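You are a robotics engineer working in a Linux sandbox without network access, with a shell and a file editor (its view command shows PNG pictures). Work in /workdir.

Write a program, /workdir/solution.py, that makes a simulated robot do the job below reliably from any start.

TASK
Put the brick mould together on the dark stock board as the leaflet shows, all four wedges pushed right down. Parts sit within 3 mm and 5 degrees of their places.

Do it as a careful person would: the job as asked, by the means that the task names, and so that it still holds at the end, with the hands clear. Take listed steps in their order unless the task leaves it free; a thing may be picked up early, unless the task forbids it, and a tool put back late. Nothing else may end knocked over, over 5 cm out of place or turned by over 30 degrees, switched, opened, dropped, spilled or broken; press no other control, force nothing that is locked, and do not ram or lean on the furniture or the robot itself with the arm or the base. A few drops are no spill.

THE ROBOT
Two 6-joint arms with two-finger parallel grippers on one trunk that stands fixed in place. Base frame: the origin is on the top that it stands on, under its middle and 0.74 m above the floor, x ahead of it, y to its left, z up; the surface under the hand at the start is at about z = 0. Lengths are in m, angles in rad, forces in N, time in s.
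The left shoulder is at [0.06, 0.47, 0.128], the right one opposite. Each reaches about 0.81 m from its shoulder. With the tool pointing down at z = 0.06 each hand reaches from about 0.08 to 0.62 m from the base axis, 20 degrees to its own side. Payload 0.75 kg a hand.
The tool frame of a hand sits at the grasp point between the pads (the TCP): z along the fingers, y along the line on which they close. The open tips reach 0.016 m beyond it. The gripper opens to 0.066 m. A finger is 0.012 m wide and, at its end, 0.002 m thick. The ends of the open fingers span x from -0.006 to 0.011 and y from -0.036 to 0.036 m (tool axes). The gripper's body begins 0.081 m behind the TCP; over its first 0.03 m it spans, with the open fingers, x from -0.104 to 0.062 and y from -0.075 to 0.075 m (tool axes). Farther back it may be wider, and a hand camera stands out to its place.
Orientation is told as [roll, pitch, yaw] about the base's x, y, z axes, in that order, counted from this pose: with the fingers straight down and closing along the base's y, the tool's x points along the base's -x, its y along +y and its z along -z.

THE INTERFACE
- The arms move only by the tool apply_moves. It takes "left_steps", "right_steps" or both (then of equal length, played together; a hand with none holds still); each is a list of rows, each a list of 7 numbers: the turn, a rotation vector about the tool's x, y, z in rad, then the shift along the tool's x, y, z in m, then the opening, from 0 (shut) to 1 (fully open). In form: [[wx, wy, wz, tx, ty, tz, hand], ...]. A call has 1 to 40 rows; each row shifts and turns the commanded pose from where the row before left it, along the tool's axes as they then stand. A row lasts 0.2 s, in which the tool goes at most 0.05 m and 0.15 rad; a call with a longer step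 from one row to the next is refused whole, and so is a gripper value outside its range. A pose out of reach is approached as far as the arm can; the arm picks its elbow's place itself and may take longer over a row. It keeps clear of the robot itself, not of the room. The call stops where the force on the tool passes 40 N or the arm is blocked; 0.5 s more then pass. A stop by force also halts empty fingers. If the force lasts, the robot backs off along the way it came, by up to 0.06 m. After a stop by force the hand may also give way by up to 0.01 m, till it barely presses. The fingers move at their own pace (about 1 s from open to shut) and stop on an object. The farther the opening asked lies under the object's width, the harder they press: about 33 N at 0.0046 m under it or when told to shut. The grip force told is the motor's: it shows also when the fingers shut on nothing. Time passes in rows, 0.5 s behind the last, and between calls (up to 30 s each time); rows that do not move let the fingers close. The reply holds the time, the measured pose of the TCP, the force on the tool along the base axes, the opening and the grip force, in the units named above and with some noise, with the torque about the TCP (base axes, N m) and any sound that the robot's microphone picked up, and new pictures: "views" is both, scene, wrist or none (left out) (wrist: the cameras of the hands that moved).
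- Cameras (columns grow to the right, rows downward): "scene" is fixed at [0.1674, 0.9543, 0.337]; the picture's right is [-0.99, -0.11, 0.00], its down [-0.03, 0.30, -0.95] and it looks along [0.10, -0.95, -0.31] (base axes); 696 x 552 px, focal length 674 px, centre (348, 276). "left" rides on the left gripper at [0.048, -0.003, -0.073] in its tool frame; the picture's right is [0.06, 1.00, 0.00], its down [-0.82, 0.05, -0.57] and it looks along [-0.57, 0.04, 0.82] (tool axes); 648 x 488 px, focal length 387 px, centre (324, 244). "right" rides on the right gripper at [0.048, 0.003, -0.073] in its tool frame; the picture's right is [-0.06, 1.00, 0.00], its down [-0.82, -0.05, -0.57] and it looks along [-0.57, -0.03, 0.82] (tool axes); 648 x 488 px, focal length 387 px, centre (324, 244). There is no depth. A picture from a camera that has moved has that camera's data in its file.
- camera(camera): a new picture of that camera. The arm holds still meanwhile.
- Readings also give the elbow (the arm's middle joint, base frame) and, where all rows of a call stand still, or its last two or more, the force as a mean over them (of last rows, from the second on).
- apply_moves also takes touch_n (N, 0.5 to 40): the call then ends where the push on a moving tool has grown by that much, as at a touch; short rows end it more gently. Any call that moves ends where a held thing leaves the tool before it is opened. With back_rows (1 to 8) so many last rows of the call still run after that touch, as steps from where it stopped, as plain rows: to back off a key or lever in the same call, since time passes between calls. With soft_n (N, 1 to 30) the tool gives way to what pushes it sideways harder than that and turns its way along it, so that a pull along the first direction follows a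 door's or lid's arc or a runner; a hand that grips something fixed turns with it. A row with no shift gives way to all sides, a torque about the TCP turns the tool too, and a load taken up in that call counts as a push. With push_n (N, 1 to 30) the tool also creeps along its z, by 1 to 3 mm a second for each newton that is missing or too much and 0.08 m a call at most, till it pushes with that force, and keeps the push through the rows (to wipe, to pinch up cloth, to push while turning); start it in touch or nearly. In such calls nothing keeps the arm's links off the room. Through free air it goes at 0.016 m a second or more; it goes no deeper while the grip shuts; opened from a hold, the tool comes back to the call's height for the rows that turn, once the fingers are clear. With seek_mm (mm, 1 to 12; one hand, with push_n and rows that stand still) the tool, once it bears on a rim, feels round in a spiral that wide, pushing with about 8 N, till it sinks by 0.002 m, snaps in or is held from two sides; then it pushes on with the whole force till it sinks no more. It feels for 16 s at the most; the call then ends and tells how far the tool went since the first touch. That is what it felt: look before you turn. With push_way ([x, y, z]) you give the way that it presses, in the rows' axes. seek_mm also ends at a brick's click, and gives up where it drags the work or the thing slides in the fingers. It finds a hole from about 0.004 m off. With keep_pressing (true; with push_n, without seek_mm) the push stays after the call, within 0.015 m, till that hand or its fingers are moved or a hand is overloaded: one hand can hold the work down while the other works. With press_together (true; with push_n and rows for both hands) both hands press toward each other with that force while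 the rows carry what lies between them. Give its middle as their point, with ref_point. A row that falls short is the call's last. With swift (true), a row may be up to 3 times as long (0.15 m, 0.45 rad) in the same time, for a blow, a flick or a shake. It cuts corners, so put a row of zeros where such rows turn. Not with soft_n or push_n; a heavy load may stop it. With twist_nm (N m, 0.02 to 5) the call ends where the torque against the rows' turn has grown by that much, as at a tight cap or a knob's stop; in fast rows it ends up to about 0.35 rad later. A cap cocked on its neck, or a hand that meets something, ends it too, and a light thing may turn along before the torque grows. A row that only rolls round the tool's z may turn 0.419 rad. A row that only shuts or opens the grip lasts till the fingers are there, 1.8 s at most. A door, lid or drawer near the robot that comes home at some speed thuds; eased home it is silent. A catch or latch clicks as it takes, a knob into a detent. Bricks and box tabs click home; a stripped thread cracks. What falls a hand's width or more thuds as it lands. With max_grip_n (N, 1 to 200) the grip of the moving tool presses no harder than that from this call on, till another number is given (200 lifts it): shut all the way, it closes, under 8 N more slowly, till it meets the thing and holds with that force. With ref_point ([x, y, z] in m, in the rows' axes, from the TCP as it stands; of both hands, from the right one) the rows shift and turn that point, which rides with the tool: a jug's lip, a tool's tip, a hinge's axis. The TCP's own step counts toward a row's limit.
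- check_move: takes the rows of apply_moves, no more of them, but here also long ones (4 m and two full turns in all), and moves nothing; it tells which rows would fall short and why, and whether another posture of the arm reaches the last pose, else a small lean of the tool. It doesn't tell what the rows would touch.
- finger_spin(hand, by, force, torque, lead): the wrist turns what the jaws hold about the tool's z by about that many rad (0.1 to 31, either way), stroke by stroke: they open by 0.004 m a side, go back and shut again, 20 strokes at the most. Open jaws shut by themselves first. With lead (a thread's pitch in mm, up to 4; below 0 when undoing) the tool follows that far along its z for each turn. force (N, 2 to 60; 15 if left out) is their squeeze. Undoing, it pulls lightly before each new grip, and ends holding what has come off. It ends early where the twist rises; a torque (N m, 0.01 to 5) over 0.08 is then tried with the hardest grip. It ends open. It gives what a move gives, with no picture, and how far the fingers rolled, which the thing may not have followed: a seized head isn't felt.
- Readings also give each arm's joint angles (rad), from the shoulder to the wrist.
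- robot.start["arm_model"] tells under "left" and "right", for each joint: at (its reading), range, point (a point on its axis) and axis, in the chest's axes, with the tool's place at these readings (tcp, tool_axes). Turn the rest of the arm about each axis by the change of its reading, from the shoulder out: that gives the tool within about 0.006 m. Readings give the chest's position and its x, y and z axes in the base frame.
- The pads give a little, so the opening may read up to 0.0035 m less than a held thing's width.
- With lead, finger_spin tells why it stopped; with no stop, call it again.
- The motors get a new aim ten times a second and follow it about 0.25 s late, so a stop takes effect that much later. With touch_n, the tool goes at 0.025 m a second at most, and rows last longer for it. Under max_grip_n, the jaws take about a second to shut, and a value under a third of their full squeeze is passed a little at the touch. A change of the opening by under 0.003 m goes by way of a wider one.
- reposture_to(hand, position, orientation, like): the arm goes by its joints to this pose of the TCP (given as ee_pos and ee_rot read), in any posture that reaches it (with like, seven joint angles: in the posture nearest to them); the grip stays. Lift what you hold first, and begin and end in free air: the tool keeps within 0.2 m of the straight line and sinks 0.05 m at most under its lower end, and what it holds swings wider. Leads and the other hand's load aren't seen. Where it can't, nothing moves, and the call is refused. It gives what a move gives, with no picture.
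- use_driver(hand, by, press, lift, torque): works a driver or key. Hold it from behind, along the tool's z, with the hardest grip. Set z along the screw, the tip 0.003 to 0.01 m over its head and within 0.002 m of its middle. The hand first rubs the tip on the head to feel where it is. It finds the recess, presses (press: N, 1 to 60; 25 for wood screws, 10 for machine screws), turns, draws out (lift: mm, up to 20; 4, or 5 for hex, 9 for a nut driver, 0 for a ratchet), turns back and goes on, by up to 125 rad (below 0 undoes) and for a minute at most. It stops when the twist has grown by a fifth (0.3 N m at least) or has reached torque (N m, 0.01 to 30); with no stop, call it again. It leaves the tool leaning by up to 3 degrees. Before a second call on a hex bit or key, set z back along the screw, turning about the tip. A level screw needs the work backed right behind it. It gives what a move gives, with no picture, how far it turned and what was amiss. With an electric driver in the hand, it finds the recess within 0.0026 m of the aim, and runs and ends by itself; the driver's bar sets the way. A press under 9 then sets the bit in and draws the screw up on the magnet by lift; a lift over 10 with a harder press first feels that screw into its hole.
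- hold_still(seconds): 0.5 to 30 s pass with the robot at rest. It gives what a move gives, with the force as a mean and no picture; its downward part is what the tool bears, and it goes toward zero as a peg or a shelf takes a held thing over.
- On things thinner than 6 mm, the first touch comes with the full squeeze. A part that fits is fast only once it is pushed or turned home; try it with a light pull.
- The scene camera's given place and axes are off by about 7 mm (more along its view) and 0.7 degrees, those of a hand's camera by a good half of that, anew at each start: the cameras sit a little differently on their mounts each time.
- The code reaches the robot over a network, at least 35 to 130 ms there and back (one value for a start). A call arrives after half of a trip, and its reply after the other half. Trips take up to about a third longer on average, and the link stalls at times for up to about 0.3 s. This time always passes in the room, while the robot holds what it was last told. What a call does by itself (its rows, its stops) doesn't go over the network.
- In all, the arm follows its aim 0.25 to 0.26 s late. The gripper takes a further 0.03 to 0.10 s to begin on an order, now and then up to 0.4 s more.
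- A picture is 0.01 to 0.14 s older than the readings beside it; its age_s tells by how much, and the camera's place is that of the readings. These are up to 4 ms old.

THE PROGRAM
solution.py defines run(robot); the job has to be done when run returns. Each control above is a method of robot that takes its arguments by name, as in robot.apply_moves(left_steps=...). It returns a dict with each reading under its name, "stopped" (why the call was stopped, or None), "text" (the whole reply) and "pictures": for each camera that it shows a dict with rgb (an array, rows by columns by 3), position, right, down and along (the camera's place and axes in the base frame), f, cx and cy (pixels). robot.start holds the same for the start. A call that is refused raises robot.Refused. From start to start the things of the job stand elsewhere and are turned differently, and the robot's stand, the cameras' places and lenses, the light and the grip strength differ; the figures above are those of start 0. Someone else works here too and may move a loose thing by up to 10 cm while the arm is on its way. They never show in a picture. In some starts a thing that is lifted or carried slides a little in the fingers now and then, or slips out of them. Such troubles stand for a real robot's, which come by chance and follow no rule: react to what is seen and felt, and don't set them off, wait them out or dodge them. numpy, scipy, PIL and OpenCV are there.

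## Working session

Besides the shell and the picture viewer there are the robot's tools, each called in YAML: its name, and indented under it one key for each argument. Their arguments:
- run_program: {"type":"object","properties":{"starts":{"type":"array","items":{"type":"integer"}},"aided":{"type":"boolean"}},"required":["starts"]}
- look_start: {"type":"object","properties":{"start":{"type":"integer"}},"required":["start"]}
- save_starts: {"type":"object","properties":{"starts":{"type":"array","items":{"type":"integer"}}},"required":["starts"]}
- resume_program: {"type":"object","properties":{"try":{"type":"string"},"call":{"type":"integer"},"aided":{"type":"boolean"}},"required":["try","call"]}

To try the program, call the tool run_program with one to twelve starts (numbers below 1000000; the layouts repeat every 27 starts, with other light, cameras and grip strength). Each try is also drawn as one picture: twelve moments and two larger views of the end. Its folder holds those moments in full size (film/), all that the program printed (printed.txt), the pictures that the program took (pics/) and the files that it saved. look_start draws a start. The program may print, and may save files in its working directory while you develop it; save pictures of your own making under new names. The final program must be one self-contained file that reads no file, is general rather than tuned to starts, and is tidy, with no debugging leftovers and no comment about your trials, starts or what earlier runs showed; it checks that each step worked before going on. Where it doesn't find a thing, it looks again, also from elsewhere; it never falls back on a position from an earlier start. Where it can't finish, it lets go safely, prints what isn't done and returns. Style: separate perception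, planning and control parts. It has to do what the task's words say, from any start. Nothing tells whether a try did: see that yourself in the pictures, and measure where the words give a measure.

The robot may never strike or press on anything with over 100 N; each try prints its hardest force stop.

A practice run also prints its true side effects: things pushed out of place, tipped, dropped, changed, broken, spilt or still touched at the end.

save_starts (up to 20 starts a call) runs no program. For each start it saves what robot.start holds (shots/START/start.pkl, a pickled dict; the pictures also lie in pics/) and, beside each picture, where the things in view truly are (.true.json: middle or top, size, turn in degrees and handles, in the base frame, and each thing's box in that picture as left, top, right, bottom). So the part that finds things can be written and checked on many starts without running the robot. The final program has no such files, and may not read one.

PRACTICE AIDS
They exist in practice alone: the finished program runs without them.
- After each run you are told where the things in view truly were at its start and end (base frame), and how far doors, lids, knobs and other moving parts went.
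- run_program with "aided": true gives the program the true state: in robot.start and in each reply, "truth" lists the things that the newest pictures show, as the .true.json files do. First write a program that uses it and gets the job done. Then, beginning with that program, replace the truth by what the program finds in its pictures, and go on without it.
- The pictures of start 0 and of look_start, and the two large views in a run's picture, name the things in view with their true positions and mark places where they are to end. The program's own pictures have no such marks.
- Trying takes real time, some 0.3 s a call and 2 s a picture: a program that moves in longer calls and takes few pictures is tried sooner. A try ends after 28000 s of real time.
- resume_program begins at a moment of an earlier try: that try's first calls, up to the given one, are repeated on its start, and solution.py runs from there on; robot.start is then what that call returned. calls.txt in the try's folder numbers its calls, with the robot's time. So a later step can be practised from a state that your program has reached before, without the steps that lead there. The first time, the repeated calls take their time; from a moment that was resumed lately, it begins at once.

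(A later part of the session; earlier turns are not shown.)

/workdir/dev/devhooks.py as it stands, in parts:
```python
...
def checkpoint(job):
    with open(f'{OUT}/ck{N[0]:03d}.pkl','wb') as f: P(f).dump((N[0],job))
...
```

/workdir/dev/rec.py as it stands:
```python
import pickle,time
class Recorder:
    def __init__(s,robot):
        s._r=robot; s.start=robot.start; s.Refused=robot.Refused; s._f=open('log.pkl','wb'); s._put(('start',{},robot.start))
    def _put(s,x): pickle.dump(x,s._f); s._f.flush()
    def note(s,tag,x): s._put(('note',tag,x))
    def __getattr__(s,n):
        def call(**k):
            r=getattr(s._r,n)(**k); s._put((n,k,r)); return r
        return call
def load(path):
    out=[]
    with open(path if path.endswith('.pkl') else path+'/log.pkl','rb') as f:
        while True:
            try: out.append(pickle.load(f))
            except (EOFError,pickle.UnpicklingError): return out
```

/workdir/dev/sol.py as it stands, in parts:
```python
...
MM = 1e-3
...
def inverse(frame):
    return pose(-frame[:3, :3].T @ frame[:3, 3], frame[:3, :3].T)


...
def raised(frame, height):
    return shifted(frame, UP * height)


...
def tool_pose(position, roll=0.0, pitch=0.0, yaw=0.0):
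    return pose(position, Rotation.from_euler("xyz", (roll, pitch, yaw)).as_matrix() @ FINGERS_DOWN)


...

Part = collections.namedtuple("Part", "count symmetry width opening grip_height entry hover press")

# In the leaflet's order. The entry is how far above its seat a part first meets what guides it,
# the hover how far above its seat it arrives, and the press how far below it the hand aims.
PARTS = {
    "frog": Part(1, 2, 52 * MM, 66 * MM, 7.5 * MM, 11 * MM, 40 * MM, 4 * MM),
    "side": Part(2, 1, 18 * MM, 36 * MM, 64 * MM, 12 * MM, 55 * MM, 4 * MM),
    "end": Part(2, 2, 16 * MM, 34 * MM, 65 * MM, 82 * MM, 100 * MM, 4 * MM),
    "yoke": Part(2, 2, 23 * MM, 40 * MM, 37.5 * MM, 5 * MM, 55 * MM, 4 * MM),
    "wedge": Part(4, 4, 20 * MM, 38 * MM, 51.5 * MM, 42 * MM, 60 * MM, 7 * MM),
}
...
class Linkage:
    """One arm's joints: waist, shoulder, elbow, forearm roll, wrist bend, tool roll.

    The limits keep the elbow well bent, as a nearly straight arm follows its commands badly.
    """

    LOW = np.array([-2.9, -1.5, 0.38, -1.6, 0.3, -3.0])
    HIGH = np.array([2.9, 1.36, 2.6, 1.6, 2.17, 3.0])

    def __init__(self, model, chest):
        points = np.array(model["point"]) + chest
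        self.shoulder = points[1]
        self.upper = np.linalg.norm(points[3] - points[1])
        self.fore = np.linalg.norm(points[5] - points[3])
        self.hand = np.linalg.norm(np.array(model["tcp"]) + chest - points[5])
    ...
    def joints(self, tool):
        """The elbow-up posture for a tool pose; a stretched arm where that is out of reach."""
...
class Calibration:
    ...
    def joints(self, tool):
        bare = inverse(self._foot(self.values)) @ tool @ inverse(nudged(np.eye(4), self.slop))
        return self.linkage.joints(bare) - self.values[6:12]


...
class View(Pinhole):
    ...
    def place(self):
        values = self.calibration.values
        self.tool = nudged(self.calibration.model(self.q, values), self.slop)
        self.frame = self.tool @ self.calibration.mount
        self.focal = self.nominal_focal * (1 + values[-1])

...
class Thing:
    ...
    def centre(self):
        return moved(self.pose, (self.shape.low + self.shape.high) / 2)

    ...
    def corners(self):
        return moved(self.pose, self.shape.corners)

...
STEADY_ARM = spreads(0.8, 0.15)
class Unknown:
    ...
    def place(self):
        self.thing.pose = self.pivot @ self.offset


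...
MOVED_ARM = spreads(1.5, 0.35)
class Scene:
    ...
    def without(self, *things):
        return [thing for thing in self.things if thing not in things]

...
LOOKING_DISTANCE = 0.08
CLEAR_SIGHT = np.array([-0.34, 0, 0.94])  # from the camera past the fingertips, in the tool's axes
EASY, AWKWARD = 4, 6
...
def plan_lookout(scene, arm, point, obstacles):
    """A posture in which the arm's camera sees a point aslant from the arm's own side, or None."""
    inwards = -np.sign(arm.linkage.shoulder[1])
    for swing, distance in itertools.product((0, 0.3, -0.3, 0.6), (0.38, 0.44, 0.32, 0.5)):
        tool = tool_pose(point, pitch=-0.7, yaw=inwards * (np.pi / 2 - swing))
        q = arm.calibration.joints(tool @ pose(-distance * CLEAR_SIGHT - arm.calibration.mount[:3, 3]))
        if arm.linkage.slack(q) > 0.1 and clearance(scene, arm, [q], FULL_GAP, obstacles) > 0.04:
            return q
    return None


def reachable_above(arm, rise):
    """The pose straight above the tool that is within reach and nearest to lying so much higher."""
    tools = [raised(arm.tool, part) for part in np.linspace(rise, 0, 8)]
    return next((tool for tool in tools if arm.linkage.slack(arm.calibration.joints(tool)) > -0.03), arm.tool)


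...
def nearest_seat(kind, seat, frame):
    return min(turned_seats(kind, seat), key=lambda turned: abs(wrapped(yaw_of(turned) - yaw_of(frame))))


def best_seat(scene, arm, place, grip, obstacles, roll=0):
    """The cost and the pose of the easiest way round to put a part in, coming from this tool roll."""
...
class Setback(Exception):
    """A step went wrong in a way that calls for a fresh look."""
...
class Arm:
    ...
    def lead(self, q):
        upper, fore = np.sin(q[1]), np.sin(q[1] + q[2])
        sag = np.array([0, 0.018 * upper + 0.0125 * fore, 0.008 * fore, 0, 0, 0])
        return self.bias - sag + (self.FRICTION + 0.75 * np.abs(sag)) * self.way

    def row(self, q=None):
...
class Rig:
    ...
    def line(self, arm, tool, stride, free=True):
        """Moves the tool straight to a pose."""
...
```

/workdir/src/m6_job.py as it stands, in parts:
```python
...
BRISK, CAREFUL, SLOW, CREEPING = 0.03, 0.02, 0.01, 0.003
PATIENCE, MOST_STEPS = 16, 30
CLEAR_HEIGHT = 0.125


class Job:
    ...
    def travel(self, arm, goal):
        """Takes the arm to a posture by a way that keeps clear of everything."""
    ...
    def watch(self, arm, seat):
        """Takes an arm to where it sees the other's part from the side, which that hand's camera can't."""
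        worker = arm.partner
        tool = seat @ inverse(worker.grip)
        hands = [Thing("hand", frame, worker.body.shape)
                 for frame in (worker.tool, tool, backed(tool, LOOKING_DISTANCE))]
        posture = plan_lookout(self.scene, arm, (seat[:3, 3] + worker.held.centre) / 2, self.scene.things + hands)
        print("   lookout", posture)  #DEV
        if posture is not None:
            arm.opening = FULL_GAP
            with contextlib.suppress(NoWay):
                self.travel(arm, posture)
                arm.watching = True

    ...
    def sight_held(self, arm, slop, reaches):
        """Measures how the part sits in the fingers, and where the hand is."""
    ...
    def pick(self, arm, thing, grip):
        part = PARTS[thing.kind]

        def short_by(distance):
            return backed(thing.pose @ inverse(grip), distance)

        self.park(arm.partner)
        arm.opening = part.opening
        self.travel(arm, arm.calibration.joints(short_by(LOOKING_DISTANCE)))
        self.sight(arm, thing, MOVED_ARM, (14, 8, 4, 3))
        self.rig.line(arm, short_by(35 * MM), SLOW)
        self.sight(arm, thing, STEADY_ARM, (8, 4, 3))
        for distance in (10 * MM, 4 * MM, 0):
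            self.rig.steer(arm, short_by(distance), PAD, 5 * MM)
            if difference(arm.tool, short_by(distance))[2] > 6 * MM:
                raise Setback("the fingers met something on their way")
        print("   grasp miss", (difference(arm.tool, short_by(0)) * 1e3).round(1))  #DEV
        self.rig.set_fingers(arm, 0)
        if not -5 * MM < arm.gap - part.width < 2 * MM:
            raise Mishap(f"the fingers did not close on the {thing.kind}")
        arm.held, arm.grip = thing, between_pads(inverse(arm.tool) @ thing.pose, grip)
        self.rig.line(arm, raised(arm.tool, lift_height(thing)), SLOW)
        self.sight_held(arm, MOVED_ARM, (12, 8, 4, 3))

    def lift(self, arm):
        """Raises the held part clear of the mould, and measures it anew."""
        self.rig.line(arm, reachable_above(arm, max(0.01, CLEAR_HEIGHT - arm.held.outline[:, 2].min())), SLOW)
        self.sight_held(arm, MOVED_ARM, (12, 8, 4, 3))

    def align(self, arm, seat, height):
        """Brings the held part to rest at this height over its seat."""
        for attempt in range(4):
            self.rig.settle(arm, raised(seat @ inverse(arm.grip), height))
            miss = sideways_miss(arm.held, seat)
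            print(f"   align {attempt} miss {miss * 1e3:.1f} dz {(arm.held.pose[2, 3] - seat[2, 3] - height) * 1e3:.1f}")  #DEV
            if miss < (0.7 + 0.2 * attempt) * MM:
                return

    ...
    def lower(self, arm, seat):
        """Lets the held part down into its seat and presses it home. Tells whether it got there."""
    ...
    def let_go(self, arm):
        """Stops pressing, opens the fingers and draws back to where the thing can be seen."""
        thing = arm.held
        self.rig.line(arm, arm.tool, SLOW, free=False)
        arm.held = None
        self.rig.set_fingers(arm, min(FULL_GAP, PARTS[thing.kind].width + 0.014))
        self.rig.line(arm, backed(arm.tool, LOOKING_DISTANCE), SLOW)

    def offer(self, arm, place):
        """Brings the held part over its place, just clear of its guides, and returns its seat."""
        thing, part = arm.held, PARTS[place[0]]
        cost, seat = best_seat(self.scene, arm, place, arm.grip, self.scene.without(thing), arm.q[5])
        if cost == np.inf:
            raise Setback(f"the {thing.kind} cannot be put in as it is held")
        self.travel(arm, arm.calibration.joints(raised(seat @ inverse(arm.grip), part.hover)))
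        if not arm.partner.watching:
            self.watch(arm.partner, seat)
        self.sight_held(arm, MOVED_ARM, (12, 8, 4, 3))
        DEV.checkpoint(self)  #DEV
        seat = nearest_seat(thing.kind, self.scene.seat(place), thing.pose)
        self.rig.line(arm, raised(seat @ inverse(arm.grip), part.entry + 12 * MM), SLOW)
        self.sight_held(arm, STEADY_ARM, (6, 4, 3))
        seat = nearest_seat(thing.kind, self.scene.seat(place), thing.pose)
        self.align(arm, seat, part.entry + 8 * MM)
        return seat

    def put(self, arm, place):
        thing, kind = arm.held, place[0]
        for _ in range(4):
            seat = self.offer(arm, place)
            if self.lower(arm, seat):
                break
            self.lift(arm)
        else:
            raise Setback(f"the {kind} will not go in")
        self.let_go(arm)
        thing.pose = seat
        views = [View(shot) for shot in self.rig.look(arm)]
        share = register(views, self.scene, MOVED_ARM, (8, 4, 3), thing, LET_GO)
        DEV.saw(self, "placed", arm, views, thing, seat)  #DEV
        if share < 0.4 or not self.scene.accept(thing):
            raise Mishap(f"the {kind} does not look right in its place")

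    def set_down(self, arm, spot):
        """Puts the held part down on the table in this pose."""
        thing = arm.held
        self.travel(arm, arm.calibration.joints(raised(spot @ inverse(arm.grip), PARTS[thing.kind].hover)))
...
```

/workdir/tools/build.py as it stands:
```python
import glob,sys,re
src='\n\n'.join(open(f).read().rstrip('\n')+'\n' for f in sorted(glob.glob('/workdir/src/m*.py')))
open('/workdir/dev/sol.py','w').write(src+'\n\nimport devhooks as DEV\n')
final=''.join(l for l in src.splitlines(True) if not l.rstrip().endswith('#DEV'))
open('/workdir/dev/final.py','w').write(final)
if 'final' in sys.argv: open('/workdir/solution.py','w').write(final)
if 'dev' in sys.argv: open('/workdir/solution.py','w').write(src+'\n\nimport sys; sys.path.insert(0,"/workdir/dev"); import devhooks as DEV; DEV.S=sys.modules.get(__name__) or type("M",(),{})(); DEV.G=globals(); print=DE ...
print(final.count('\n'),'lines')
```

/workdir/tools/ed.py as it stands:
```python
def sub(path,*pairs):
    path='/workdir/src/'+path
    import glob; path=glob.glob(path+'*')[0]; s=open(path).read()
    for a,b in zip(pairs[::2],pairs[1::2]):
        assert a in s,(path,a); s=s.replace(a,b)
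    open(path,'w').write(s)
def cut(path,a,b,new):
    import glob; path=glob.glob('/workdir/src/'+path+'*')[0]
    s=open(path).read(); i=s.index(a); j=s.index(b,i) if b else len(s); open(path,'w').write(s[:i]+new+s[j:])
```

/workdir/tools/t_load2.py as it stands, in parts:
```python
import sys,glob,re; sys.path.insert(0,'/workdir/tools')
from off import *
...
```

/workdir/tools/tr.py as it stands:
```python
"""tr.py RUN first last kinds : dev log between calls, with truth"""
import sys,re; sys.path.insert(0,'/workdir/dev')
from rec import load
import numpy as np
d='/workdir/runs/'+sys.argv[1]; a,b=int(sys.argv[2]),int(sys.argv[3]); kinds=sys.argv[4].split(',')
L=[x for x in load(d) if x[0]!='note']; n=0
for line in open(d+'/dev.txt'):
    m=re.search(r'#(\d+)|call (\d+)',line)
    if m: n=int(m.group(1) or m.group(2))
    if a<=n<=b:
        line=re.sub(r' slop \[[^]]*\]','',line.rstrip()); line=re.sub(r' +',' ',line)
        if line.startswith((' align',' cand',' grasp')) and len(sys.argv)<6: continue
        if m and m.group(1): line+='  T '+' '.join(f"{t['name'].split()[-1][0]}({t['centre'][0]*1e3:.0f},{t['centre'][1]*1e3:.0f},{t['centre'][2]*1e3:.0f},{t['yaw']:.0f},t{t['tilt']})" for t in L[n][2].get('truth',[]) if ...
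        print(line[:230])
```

```bash
cd /workdir; export OMP_NUM_THREADS=1 OPENBLAS_NUM_THREADS=1; python3 tools/tr.py 022_start30 50 193 side,end x | sed -e 's/grip \[[^]]*\]//; s/e([^)]*,41,[^)]*)//g; s/s([^)]*,41,[^)]*)//g' | cut -c1-170 | grep -v -E "sight|grasp|lookout"; grep -E "held|placed" runs/022_start30/dev.txt | grep / | sed -e 's/.*slop//; s/grip.*//' | awk 'NR%4==1'
```

```text
 placed #54 0.98/0.89 moved [ 0.5 0. 0.6 1.8 -1.3 -2.2]  T    
side left from [0.336 0.29 0.041] to ('side', 0) lean 10 cost 1.7 t 163 call 54 cpu 68
 held #65 0.85 moved [-1.7 1. -0.8 -3.5 10. 0.7]   T s(336,288,141,3,t0)   
 held #68 0.88/0.67 moved [ 1.8 1.8 1.7 33.2 -5.2 0.2]   T s(444,70,119,-90,t1)   
 held #70 0.92/0.82 moved [ -0.1 -1.5 0.3 -18.6 3.4 0.5]   T s(444,71,81,-90,t2)   
 align 0 miss 2.1 dz 1.9
 align 1 miss 2.5 dz 0.7
 align 2 miss 1.6 dz 1.5
 align 3 miss 1.5 dz 3.0
 lower 5 at 5.0 miss 0.5 [ 1. -3.2 1.4]
 lower -4 at -0.1 miss 0.9 [ 3.5 -3.6 15.7]
 placed #80 0.96/0.87 moved [ 0.8 -0.8 -0.1 1.5 1.2 -0.9]  T s(444,70,61,-90,t0)   
side right from [ 0.284 -0.158 0.041] to ('side', 1) lean 20 cost 2.0 t 232 call 80 cpu 73
 held #91 0.95 moved [ 0.6 -0.7 -2.5 6.5 -26.3 -3.4]   T s(444,70,61,-90,t0)  s(284,-159,142,-179,t0) 
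 held #94 0.93/0.53 moved [ 0.5 2.2 1.8 -7.7 20.3 0.3]   T s(444,70,61,-90,t0)  s(320,66,117,90,t1) 
 held #96 0.89/0.63 moved [ 3.8 -0.1 0.8 -4.9 8.7 -0.2]   T s(444,70,61,-90,t0)  s(317,66,83,90,t0) 
 align 0 miss 0.6 dz -1.7
 lower 5 at 7.1 miss 1.0 [ 0. -4.3 2.1]
 lower -4 at 4.4 miss 1.5 [-0.1 -2.5 14.8]
 wiggled at 3.7 miss 1.9 [ 2.3 1.7 -1.2]
 held #102 0.91/0.80 moved [-4.8 -0.8 -1.3 -4.7 41.5 2.7]   T s(444,70,61,-90,t0)  s(315,73,167,90,t2) 
 held #104 0.93/0.77 moved [ 0.4 0.4 1.2 -0.8 -5.7 1.2]   T s(444,70,61,-90,t0)  s(316,69,116,90,t1) 
 held #106 0.90/0.57 moved [ 2.3 -0.2 0.2 -2.3 -8.2 0.6]   T s(444,70,61,-90,t0)  s(317,67,84,90,t1) 
 align 0 miss 1.4 dz -0.7
 align 1 miss 1.7 dz -1.3
 align 2 miss 1.8 dz 3.0
 align 3 miss 0.5 dz -0.9
 lower 5 at 8.5 miss 0.8 [1.2 1.9 1.8]
 lower -4 at 3.9 miss 1.9 [ 1.6 -0.3 13.9]
 wiggled at 4.0 miss 1.0 [-1.2 -2.1 -6.4]
 held #115 0.94/0.82 moved [-3.9 -0. -1.1 -0.4 34.2 -0.2]   T s(444,70,61,-90,t0)  s(315,71,156,90,t2) 
 held #117 0.90/0.79 moved [ 1.1 0.3 0.5 0.7 -8.3 0.5]   T s(444,70,61,-90,t0)  s(317,69,119,90,t1) 
 held #119 0.95/0.64 moved [ 1.5 -0.6 0.5 -5.7 -7. 0.2]   T s(444,70,61,-90,t0)  s(316,70,83,90,t1) 
 align 0 miss 2.6 dz -0.7
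 align 1 miss 0.8 dz 5.2
 lower 5 at 3.9 miss 1.4 [ 3.1 2.1 10.4]
 lower -4 at 3.9 miss 1.3 [-0.1 -2.2 11.4]
 wiggled at -1.0 miss 1.1 [ 6.8 11.3 -1.5]
 placed #128 0.95/0.76 moved [-2. -0.8 1.2 -9.2 2.6 -2.8]  T s(444,70,61,-90,t0)  s(316,71,61,90,t0) 
end left from [0.304 0.376 0.041] to ('end', 0) lean 0 cost 0.9 t 357 call 128 cpu 86
 held #139 0.90 moved [ 0.9 -0.4 0.8 0.7 -18.5 -6.6]   T s(444,70,61,-90,t0) e(303,375,143,-75,t0) s(316,71,61,90,t0) 
 held #142 0.88/0.63 moved [ -1.2 -0.7 -0.2 -13.3 22.2 5.3]   T s(444,70,61,-90,t0) e(378,193,163,-91,t1) s(316,71,61,90,t0) 
 held #144 0.88/0.65 moved [-0.1 -0.2 0.1 -3.6 -4.7 0.3]   T s(444,70,61,-90,t0) e(379,195,154,-91,t1) s(316,71,61,90,t0) 
 align 0 miss 0.8 dz -0.9
 align 1 miss 1.9 dz 0.3
 align 2 miss 0.5 dz 0.3
 lower 75 at 77.6 miss 1.9 [ 2. -2.8 4.5]
 lower 72 at 74.6 miss 2.4 [ 1.6 -2.5 3.5]
 held #150 0.92/0.84 moved [-0.5 0.7 -0.4 1.5 8.4 3.9]   T s(444,70,61,-90,t0) e(378,194,135,-91,t0) s(316,71,61,90,t1) 
 lower 61 at 63.7 miss 2.0 [ 1.4 -1.1 3.3]
 lower 47 at 49.5 miss 1.9 [ 2.3 -1.5 2.9]
 lower 33 at 34.7 miss 1.5 [ 0.8 -1.4 2.5]
 lower 19 at 21.9 miss 1.6 [ 1.4 -0.6 3.3]
 lower 5 at 5.1 miss 1.5 [-0.1 -1.9 1.7]
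 lower -4 at -0.2 miss 1.5 [-0.5 0.7 5.6]
 placed #160 0.90/0.91 moved [ 1.4 -2.4 0.5 -26. 1.2 10.3]  T s(444,70,61,-90,t0) e(379,194,61,-91,t0) s(316,71,61,90,t0) 
end right from [ 0.219 -0.201 0.041] to ('end', 1) lean 10 cost 1.3 t 432 call 160 cpu 90
 held #171 0.96 moved [ 0.1 -0.1 0. 2.7 14.1 -0.6]   T s(444,70,61,-90,t0) e(379,194,61,-91,t0) s(316,71,61,90,t0) e(216,-204,145,-96,t0)
 held #174 0.97/0.93 moved [ 1.5 1.1 1.2 5.6 -12.4 0.1]   T s(444,70,61,-90,t0) e(379,194,61,-91,t0) s(316,71,61,90,t0) e(381,-52,162,-91,t1)
 held #176 0.94/0.92 moved [-0.1 0.2 -0.1 3.7 -1.5 0.4]   T s(444,70,61,-90,t0) e(379,194,61,-91,t0) s(316,71,61,90,t0) e(381,-54,156,-91,t0)
 align 0 miss 1.0 dz 0.9
 align 1 miss 1.2 dz -1.3
 align 2 miss 1.3 dz 0.5
 align 3 miss 1.7 dz -1.1
 lower 75 at 77.5 miss 0.4 [ 7.6 13.9 3.4]
 held #182 0.97/0.93 moved [-0.1 -0.1 0.1 -0.6 0.1 0.4]   T s(444,70,61,-90,t0) e(379,194,61,-91,t0) s(316,71,61,90,t0) e(380,-53,139,-91,t0)
 lower 61 at 62.8 miss 1.1 [1.3 3.1 3.1]
 lower 47 at 48.2 miss 1.0 [0.7 2.5 1.9]
 lower 33 at 34.0 miss 0.6 [0.5 1.3 2.5]
 lower 19 at 19.4 miss 1.0 [-0.6 -0.1 1.9]
 lower 5 at 6.2 miss 0.8 [0.4 2.1 2.7]
 lower -4 at -0.2 miss 0.7 [ 2.7 5.6 11.9]
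 placed #192 0.86/0.92 moved [ 0.6 -0.4 0.8 2.5 3.4 -2.7]  T s(444,69,61,-90,t0) e(379,193,61,-90,t0) s(316,70,61,90,t0) e(381,-53,61,-90,t0)
yoke left from [0.286 0.457 0.021] to ('yoke', 0) lean 0 cost 1.1 t 504 call 192 cpu 95
 [ 0.3 -0.4 -0.8 -0.8 -0.9 -0.5  0.7  1.3 -1.1  1.8 -0.8  0.7] 
 [ 0.4 -0.  -1.   3.2 -3.6 -1.4  0.7  0.5 -1.  -0.3 -2.8  4.3] 
 [-0.4 -0.5 -1.1 -7.8 -0.1  0.9  0.7 -0.6  0.6 -2.3 -4.7 -1.2] 
 [-0.5  0.1 -1.9 -6.5  0.   0.5  0.9 -0.7  0.6 -0.8 -4.  -0.3] 
 [ 0.2  0.  -1.   2.1  3.8 -1.6  1.   0.5  0.  -0.4 -7.6  1.9] 
 [ 1.1  0.5 -2.4 -5.1  3.5 -0.9  1.1  1.1  0.2  1.3 -6.5  2.1] 
 [ 1.9  1.2 -1.2  2.2  2.7  1.3  1.8  0.5 -1.2 -1.2 -3.7  2.7] 
 [-0.7  1.7 -1.   2.2  7.9  1.7  1.3 -0.4 -0.   0.  -1.3 -3. ]
 [ 1.5  1.3 -0.2  3.9 -4.1  3.9  2.8  0.9 -2.4 -0.1 -3.7  3.3]
 [-0.6  1.6  0.4  1.2  1.7 -0.6  1.8 -1.1 -0.2 -1.1  0.4 -2.4]
 [ 0.6  1.2 -0.3  2.1 -1.1 -1.3 -0.2  0.5 -1.5  0.  -0.7  5.4]
 [-1.5 -1.1 -1.2 -3.4  6.4  6.6  1.3 -0.1 -1.4  4.2 -2.1 -7.4]
```

```bash
cd /workdir; python3 - <<'E'
import cv2,numpy as np
r='/workdir/runs/022_start30/'
cv2.imwrite('/workdir/out/a.png',np.vstack([cv2.imread(r+f) for f in ('v096_held.jpg','v144_held.jpg')]))
E
```

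```text
(no output)
```

View /workdir/out/a.png

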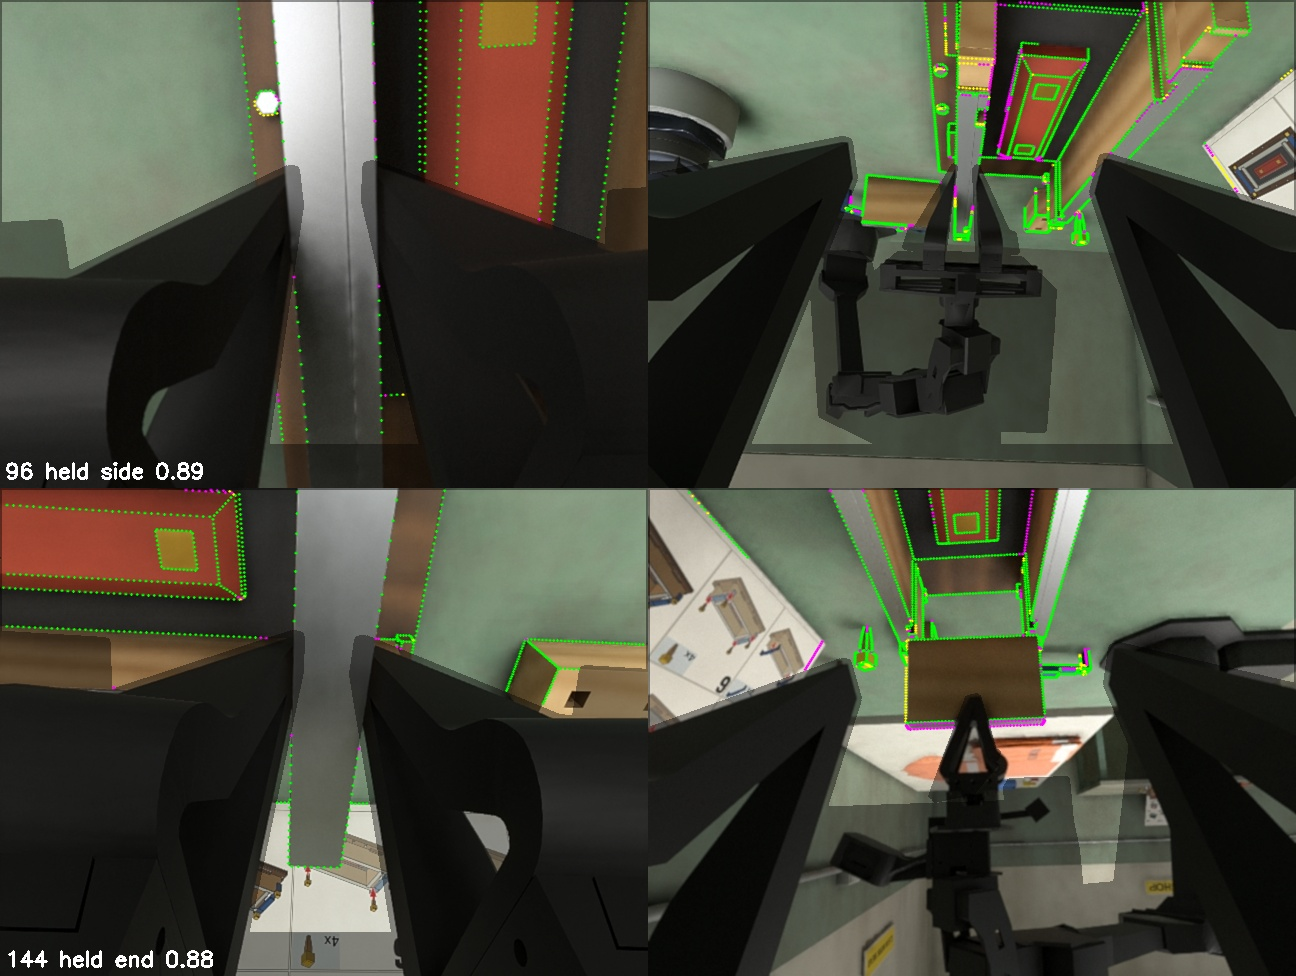

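```bash
cd /workdir; export OMP_NUM_THREADS=1 OPENBLAS_NUM_THREADS=1; python3 - <<'E'
import sys; sys.path.insert(0,'/workdir/tools')
from ed import *
sub('m4','''itertools.product((0, 0.3, -0.3, 0.6), (0.38, 0.44, 0.32, 0.5)):
        tool = tool_pose(point, pitch=-0.7,''','''itertools.product((0.45, -0.45, 0), (0.3, 0.35, 0.4, 0.46)):
        tool = tool_pose(point, pitch=-0.45,''','np.array([-0.34, 0, 0.94])','np.array([-0.44, 0, 0.9])')
sub('m2a','-1.5, 0.38,','-1.5, 0.48,')
sub('m1b','entry hover press")','entry hover press heft")','''# the hover how far above its seat it arrives, and the press how far below it the hand aims.
''','''# the hover how far above its seat it arrives, and the press how far below it the hand aims.
# The heft is the share by which it adds to the arm's sag.
''','40 * MM, 4 * MM)','40 * MM, 4 * MM, 0.2)','12 * MM, 55 * MM, 4 * MM)','12 * MM, 55 * MM, 4 * MM, 0.33)','100 * MM, 4 * MM)','100 * MM, 4 * MM, 0.08)','5 * MM, 55 * MM, 4 * MM)','5 * MM, 55 * MM, 4 * MM, 0.28)','60 * MM, 7 * MM)','60 * MM, 7 * MM, 0)')
sub('m5','''0.008 * fore, 0, 0, 0])
''','''0.008 * fore, 0, 0, 0])
        sag *= 1 + (PARTS[self.held.kind].heft if self.held else 0)
''')
sub('m6','''        posture = plan_lookout(self.scene, arm, (seat[:3, 3] + worker.held.centre) / 2, self.scene.things + hands)
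''','''        nearest = min(worker.held.corners[:, 1], key=lambda y: abs(y - arm.linkage.shoulder[1]))
        point = (seat[0, 3], 0.7 * nearest + 0.3 * seat[1, 3], worker.held.centre[2] - 0.03)
        posture = plan_lookout(self.scene, arm, point, self.scene.things + hands)
''')
cut('m6','''    def lift(self, arm):''','''    def align(''','')
cut('m6','''    def offer(self, arm, place):''','''        self.let_go(arm)
        thing.pose = seat
''','''    def offer(self, arm, place):
        """Brings the held part to rest just clear of its guides, and returns its seat."""
        thing, entry = arm.held, PARTS[place[0]].entry
        seat = nearest_seat(thing.kind, self.scene.seat(place), thing.pose)
        self.rig.line(arm, raised(seat @ inverse(arm.grip), entry + 12 * MM), SLOW)
        self.sight_held(arm, STEADY_ARM, (8, 6, 4, 3))
        seat = nearest_seat(thing.kind, self.scene.seat(place), thing.pose)
        self.align(arm, seat, entry + 8 * MM)
        return seat

    def take_back(self, arm, seat):
        """Lifts the held part out of its guides, however it has turned in the fingers, and measures it."""
        def shortfall():
            return seat[2, 3] + PARTS[arm.held.kind].entry + 8 * MM - arm.held.corners[:, 2].min()

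        for _ in range(3):
            self.rig.line(arm, reachable_above(arm, shortfall() + 8 * MM), SLOW)
            self.sight_held(arm, MOVED_ARM, WIDE_SEARCH)
            if shortfall() < 4 * MM:
                return

    def put(self, arm, place):
        thing, kind = arm.held, place[0]
        cost, seat = best_seat(self.scene, arm, place, arm.grip, self.scene.without(thing), arm.q[5])
        if cost == np.inf:
            raise Setback(f"the {kind} cannot be put in as it is held")
        self.travel(arm, arm.calibration.joints(raised(seat @ inverse(arm.grip), PARTS[kind].hover)))
        self.watch(arm.partner, seat)
        self.sight_held(arm, MOVED_ARM, WIDE_SEARCH)
        DEV.checkpoint(self)  #DEV
        for _ in range(5):
            seat = self.offer(arm, place)
            if self.lower(arm, seat):
                break
            self.take_back(arm, seat)
        else:
            raise Setback(f"the {kind} will not go in")
''')
s=open('/workdir/src/m6_job.py').read()
s=s.replace('(12, 8, 4, 3)','WIDE_SEARCH').replace('(14, 8, 4, 3)','WIDE_SEARCH').replace('(8, 6, 4, 3)','NARROW_SEARCH').replace('(8, 4, 3)','NARROW_SEARCH').replace('CLEAR_HEIGHT = 0.125\n','CLEAR_HEIGHT = 0.125\nWIDE_SEARCH, NARROW_SEARCH = (14, 9, 6, 4, 3), (8, 5, 4, 3)\n')
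open('/workdir/src/m6_job.py','w').write(s)
E
python3 tools/build.py dev; cat tools/t_plan.py
```

```text
1913 lines
from off import *
import devhooks; devhooks.LOUD=True
def truth_scene(S):
    st=pickle.load(open(f'/workdir/shots/{S}/start.pkl','rb'))
    class R: start=st
    rig=Rig(R); sc=Scene([a.linkage.shoulder for a in rig.arms]); T=truth(S); sides=[]
    for t in T:
        kind,dy=KIND[t['name']]
        if kind=='leaflet': dy=90
        M=flat_pose(*t['centre'][:2],t['foot_top_z'][0],np.radians(t['yaw']+dy))
        if t['tilt']>60: M=flat_pose(.297,-.351,0,np.radians(205))@LYING_WEDGE
        (sc.leaflets if kind=='leaflet' else sc.loose).append(Thing(kind,M))
    return rig,sc
BOARD=pickle.load(open('/workdir/out/boards.pkl','rb'))
BOARD[15]=(0.38,BOARD[15][1])
def simulate(rig,sc):
    out=[]
    for a in rig.arms: a.q=a.own_side(PARKED)
    for kind in PARTS:
        n=0
        while sc.free_places(kind):
            n+=1; t0=time.time()
            p=plan_next(sc,rig.arms,kind)
            if not p.arm or n>8:
                out.append(f'{kind}:NONE'); pl=sc.free_places(kind)[0]; th=[t for t in sc.loose if t.kind==kind]
                if th: sc.loose.remove(th[0])
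                sc.placed[pl]=Thing(kind,sc.seat(pl)); continue
            a,th=p.arm,p.thing; part=PARTS[th.kind]; a.partner.q=a.partner.own_side(PARKED)
            obs=sc.things+[a.partner.body]
            q1=a.calibration.joints(backed(th.pose@inverse(p.grip),LOOKING_DISTANCE)); r1=plan_route(sc,a,a.q,q1,part.opening,obs)
            a.q=a.calibration.joints(raised(th.pose@inverse(p.grip),lift_height(th)))
            obs=sc.without(th)+[a.partner.body]
            q2=a.calibration.joints(raised(p.goal@inverse(p.grip),part.hover)); r2=plan_route(sc,a,a.q,q2,part.width,obs,(th.shape,p.grip))
            th.pose=p.goal
            if p.place: sc.loose.remove(th); sc.placed[p.place]=th
            a.q=a.calibration.joints(backed(p.goal@inverse(p.grip),LOOKING_DISTANCE))
            r3=plan_route(sc,a,a.q,a.own_side(PARKED),part.width+.014,sc.things+[a.partner.body])
            dt=time.time()-t0
            out.append(('' if p.place else 'RELAY-')+f"{th.kind[0]}{a.hand[0].upper()}{np.degrees(np.pi-tilt_of(p.grip)):.0f}/{p.cost:.0f}"+(f"[{q2[2]:.2f}]" if q2[2]<.65 else "")+''.join(f'!r{i+1}' for i,r in enumerate((r1,r2,r3)) if r is None)+(f'({dt:.0f}s)' if dt>6 else ''))
    return out
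if __name__=='__main__':
  for S in map(int,sys.argv[1:]):
    rig,sc=truth_scene(S); sc.board=Thing('board',pose((*BOARD[S],0))); t0=time.time()
    print(S,np.round(BOARD[S],2),' '.join(simulate(rig,sc)),round(time.time()-t0),flush=True)
```

```bash
cd /workdir/tools; export OMP_NUM_THREADS=1 OPENBLAS_NUM_THREADS=1; (python3 t_plan.py $(seq 0 2 26) > ../out/p0.txt & python3 t_plan.py $(seq 1 2 26) > ../out/p1.txt; wait); cat ../out/p0.txt ../out/p1.txt | grep -v "cannot carry" | sort -n
```

```text
0 [ 0.38 -0.03] fR10/1 sL10/2 sR25/2 eR0/1 eL10/1 yL10/1 yR0/2 wR0/1(10s) wL0/1 wR10/1 wL20/2 29
1 [0.33 0.07] fL0/1 sL10/1 sR20/2 eR10/1 eL0/1 yL0/1 yR10/1 wR10/1(12s) wL0/1(7s) wL0/1 wR10/1 32
2 [ 0.33 -0.03] fR25/5 sL10/1 sR20/2 eR0/1 eL0/1 yR10/1 RELAY-yR20/5 yL10/1 wL0/1(10s) wR0/1(6s) wL10/1 wR30/3 35
3 [0.38 0.07] RELAY-wR10/3(16s) fL0/1 sL20/2 sR25/2 eL0/1 eR20/2 yL0/1 yR10/2 wL10/1(8s) wR10/1 wL20/1 wR40/3 40
4 [0.38 0.07] fL10/3 sL20/2 sR20/3 eL10/1 eR20/2 yL0/1 yR10/1 wL0/1(9s) wR0/1 wL10/1 wR20/2 25
5 [ 0.33 -0.03] RELAY-wL10/2(17s) fR10/1 sL10/1 sR20/2 eL0/1 eR10/1 yR0/1 yL20/2 wL0/1(10s) wR10/1(6s) wL10/1 wR0/1 47
6 [ 0.38 -0.03] fR10/1 sL20/2 sR25/2 eR0/1 eL10/1 yR0/1 yL10/1 wR0/1(11s) wL0/1(8s) wR10/1 wL20/2 31
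7 [ 0.38 -0.13] fR0/1 sR10/2 RELAY-sL0/2(11s) sR10/1 eR0/1 eL35/3 yR0/2 yL20/2 wR0/1(10s) wR10/1 wL10/1 wL30/3 38
8 [0.38 0.02] fL20/2 sR10/2 sL25/3 eL0/1 eR10/1 yL0/1 yR0/1 wR0/1(7s) wL25/2 wR25/2 wL30/2 20
9 [ 0.33 -0.03] fR0/1 sL10/2 sR20/2 eL0/1 eR0/1 yR0/1 yL0/1 wL0/1(11s) wR10/1(7s) wL10/1 wR0/1 31
10 [0.38 0.07] RELAY-yL0/2 fL10/1 sL20/2 RELAY-sR0/2 sL10/1 eL0/1 eR20/2 yL0/1 yR10/1 wR0/1(8s) wL10/1 wL10/1 wR30/2 29
11 [0.38 0.12] fL0/1 sL10/1 RELAY-sR0/4 sR35/3 eL0/1 eR30/3 yL10/1 yR20/2 wL0/1(11s) wL10/1(7s) wR10/1 wR30/2 37
12 [0.38 0.02] RELAY-wR20/6(16s) fL10/1 sR10/2 sL25/3 eL0/1 eR10/1 yL0/1 yR0/1 wL0/1(11s) wR0/1(7s) wR20/1 wL10/2 48
13 [0.38 0.02] fL10/1 sR10/2 sL25/3 eL0/1 eR10/1 yL0/1 yR10/1 wR0/1(10s) wL10/1(6s) wL10/1 wR20/2 28
14 [ 0.33 -0.03] fR25/2 sL10/2 sR20/2 eR0/1 eL0/1 yL10/1 yR0/1 wL0/1(10s) wR10/1(7s) wL10/1 wR0/1 29
15 [0.38 0.02] fL10/1 sR10/2 sL25/3 eL0/1 eR0/1 yR10/1 yL0/1 wL0/1(10s) wR10/1 wL10/1 wedge:NONE 25
16 [ 0.38 -0.13] RELAY-wR45/6(18s) RELAY-yR0/1 fR0/1 sR10/1 RELAY-sL10/4(14s) sR10/1 eR0/1 eL35/3 yR0/1 yL20/2 wR10/1(9s) wR10/1(6s) wR20/2 wL35/3 62
17 [ 0.38 -0.03] fR10/1 sL20/2 sR25/2 eR0/1 eL10/1 yR0/1 yL0/1 wR0/1(9s) wL0/1 wL10/1 wedge:NONE 24
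18 [ 0.38 -0.08] fR0/1 sR10/2 sL25/3 eR0/1 eL20/2 yR0/1 yL10/2 wR0/1(12s) wL10/1(7s) wR0/1 wL20/2 32
19 [0.38 0.07] fL0/1 sL20/2 RELAY-sR10/3 sR25/2 eL0/1 eR20/2 yR10/1 yL25/3 wL0/1(13s) wR0/1(9s) wL10/1 wR20/2 40
20 [0.33 0.12] fL0/1 sL0/1 sR25/4[0.63] eL10/1 eR20/2 yL0/1 yR10/2 wR10/1(7s) wL0/1 wL10/1 RELAY-wR70/6(10s) wR30/2 32
21 [ 0.38 -0.13] fR0/1 sR10/1 RELAY-sL10/8(16s) sR0/1 eR20/2 eL35/3 yR0/1 yL20/2 wR10/1(13s) wR0/1(8s) wL10/1 wL35/3 52
22 [0.33 0.07] fL0/1 sL10/1 sR20/3 eL0/1 eR10/1 yR0/1 yL10/2 wR0/1(10s) wL0/1 wL0/1 wR40/3 29
23 [0.38 0.07] fL10/1 sL20/2 sR20/3 eR20/2 eL20/2 yL10/1 yR10/1 wR0/1(13s) wL10/1(7s) wL20/2 wR20/2 35
24 [0.38 0.02] fL20/1 sR10/2 sL25/3 eL0/1 eR10/1 yL0/1 yR0/1 wL0/1(13s) wR0/1(6s) wL10/1 wR20/2 32
25 [ 0.38 -0.03] fR10/1 sL20/2 sR25/2 eR0/1 eL10/1 yR0/1 yL0/1 wL0/1(10s) wR10/1 wR20/1 wL20/2 27
26 [ 0.38 -0.03] fR10/1 sL20/2 sR25/2 eL10/1 eR0/1 yL10/1 yR0/1 wR0/1(8s) wR10/1 wL10/1 wL35/7 28
```

```bash
cd /workdir && ls && wc -l src/*.py && ls runs | tail -20
```

```text
dev
out
pics
runs
shots
solution.py
src
start0
tools
  105 src/m0_geometry.py
  153 src/m1a_solids.py
   24 src/m1b_parts.py
   51 src/m2a_linkage.py
   30 src/m2b_hand.py
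   39 src/m3a_calibration.py
  234 src/m3b_view.py
  109 src/m3c_fit.py
  156 src/m3d_find.py
  189 src/m3e_scene.py
  324 src/m4_plan.py
  181 src/m5_control.py
  317 src/m6_job.py
 1912 total
019_start47
019_start48
020_start42
020_start43
020_start44
020_start46
020_start53
020_start56
020_start64
020_start75
021_start30
021_start32
021_start34
021_start38
021_start46
021_start56
021_start74
021_start75
022_start30
022_start75
```

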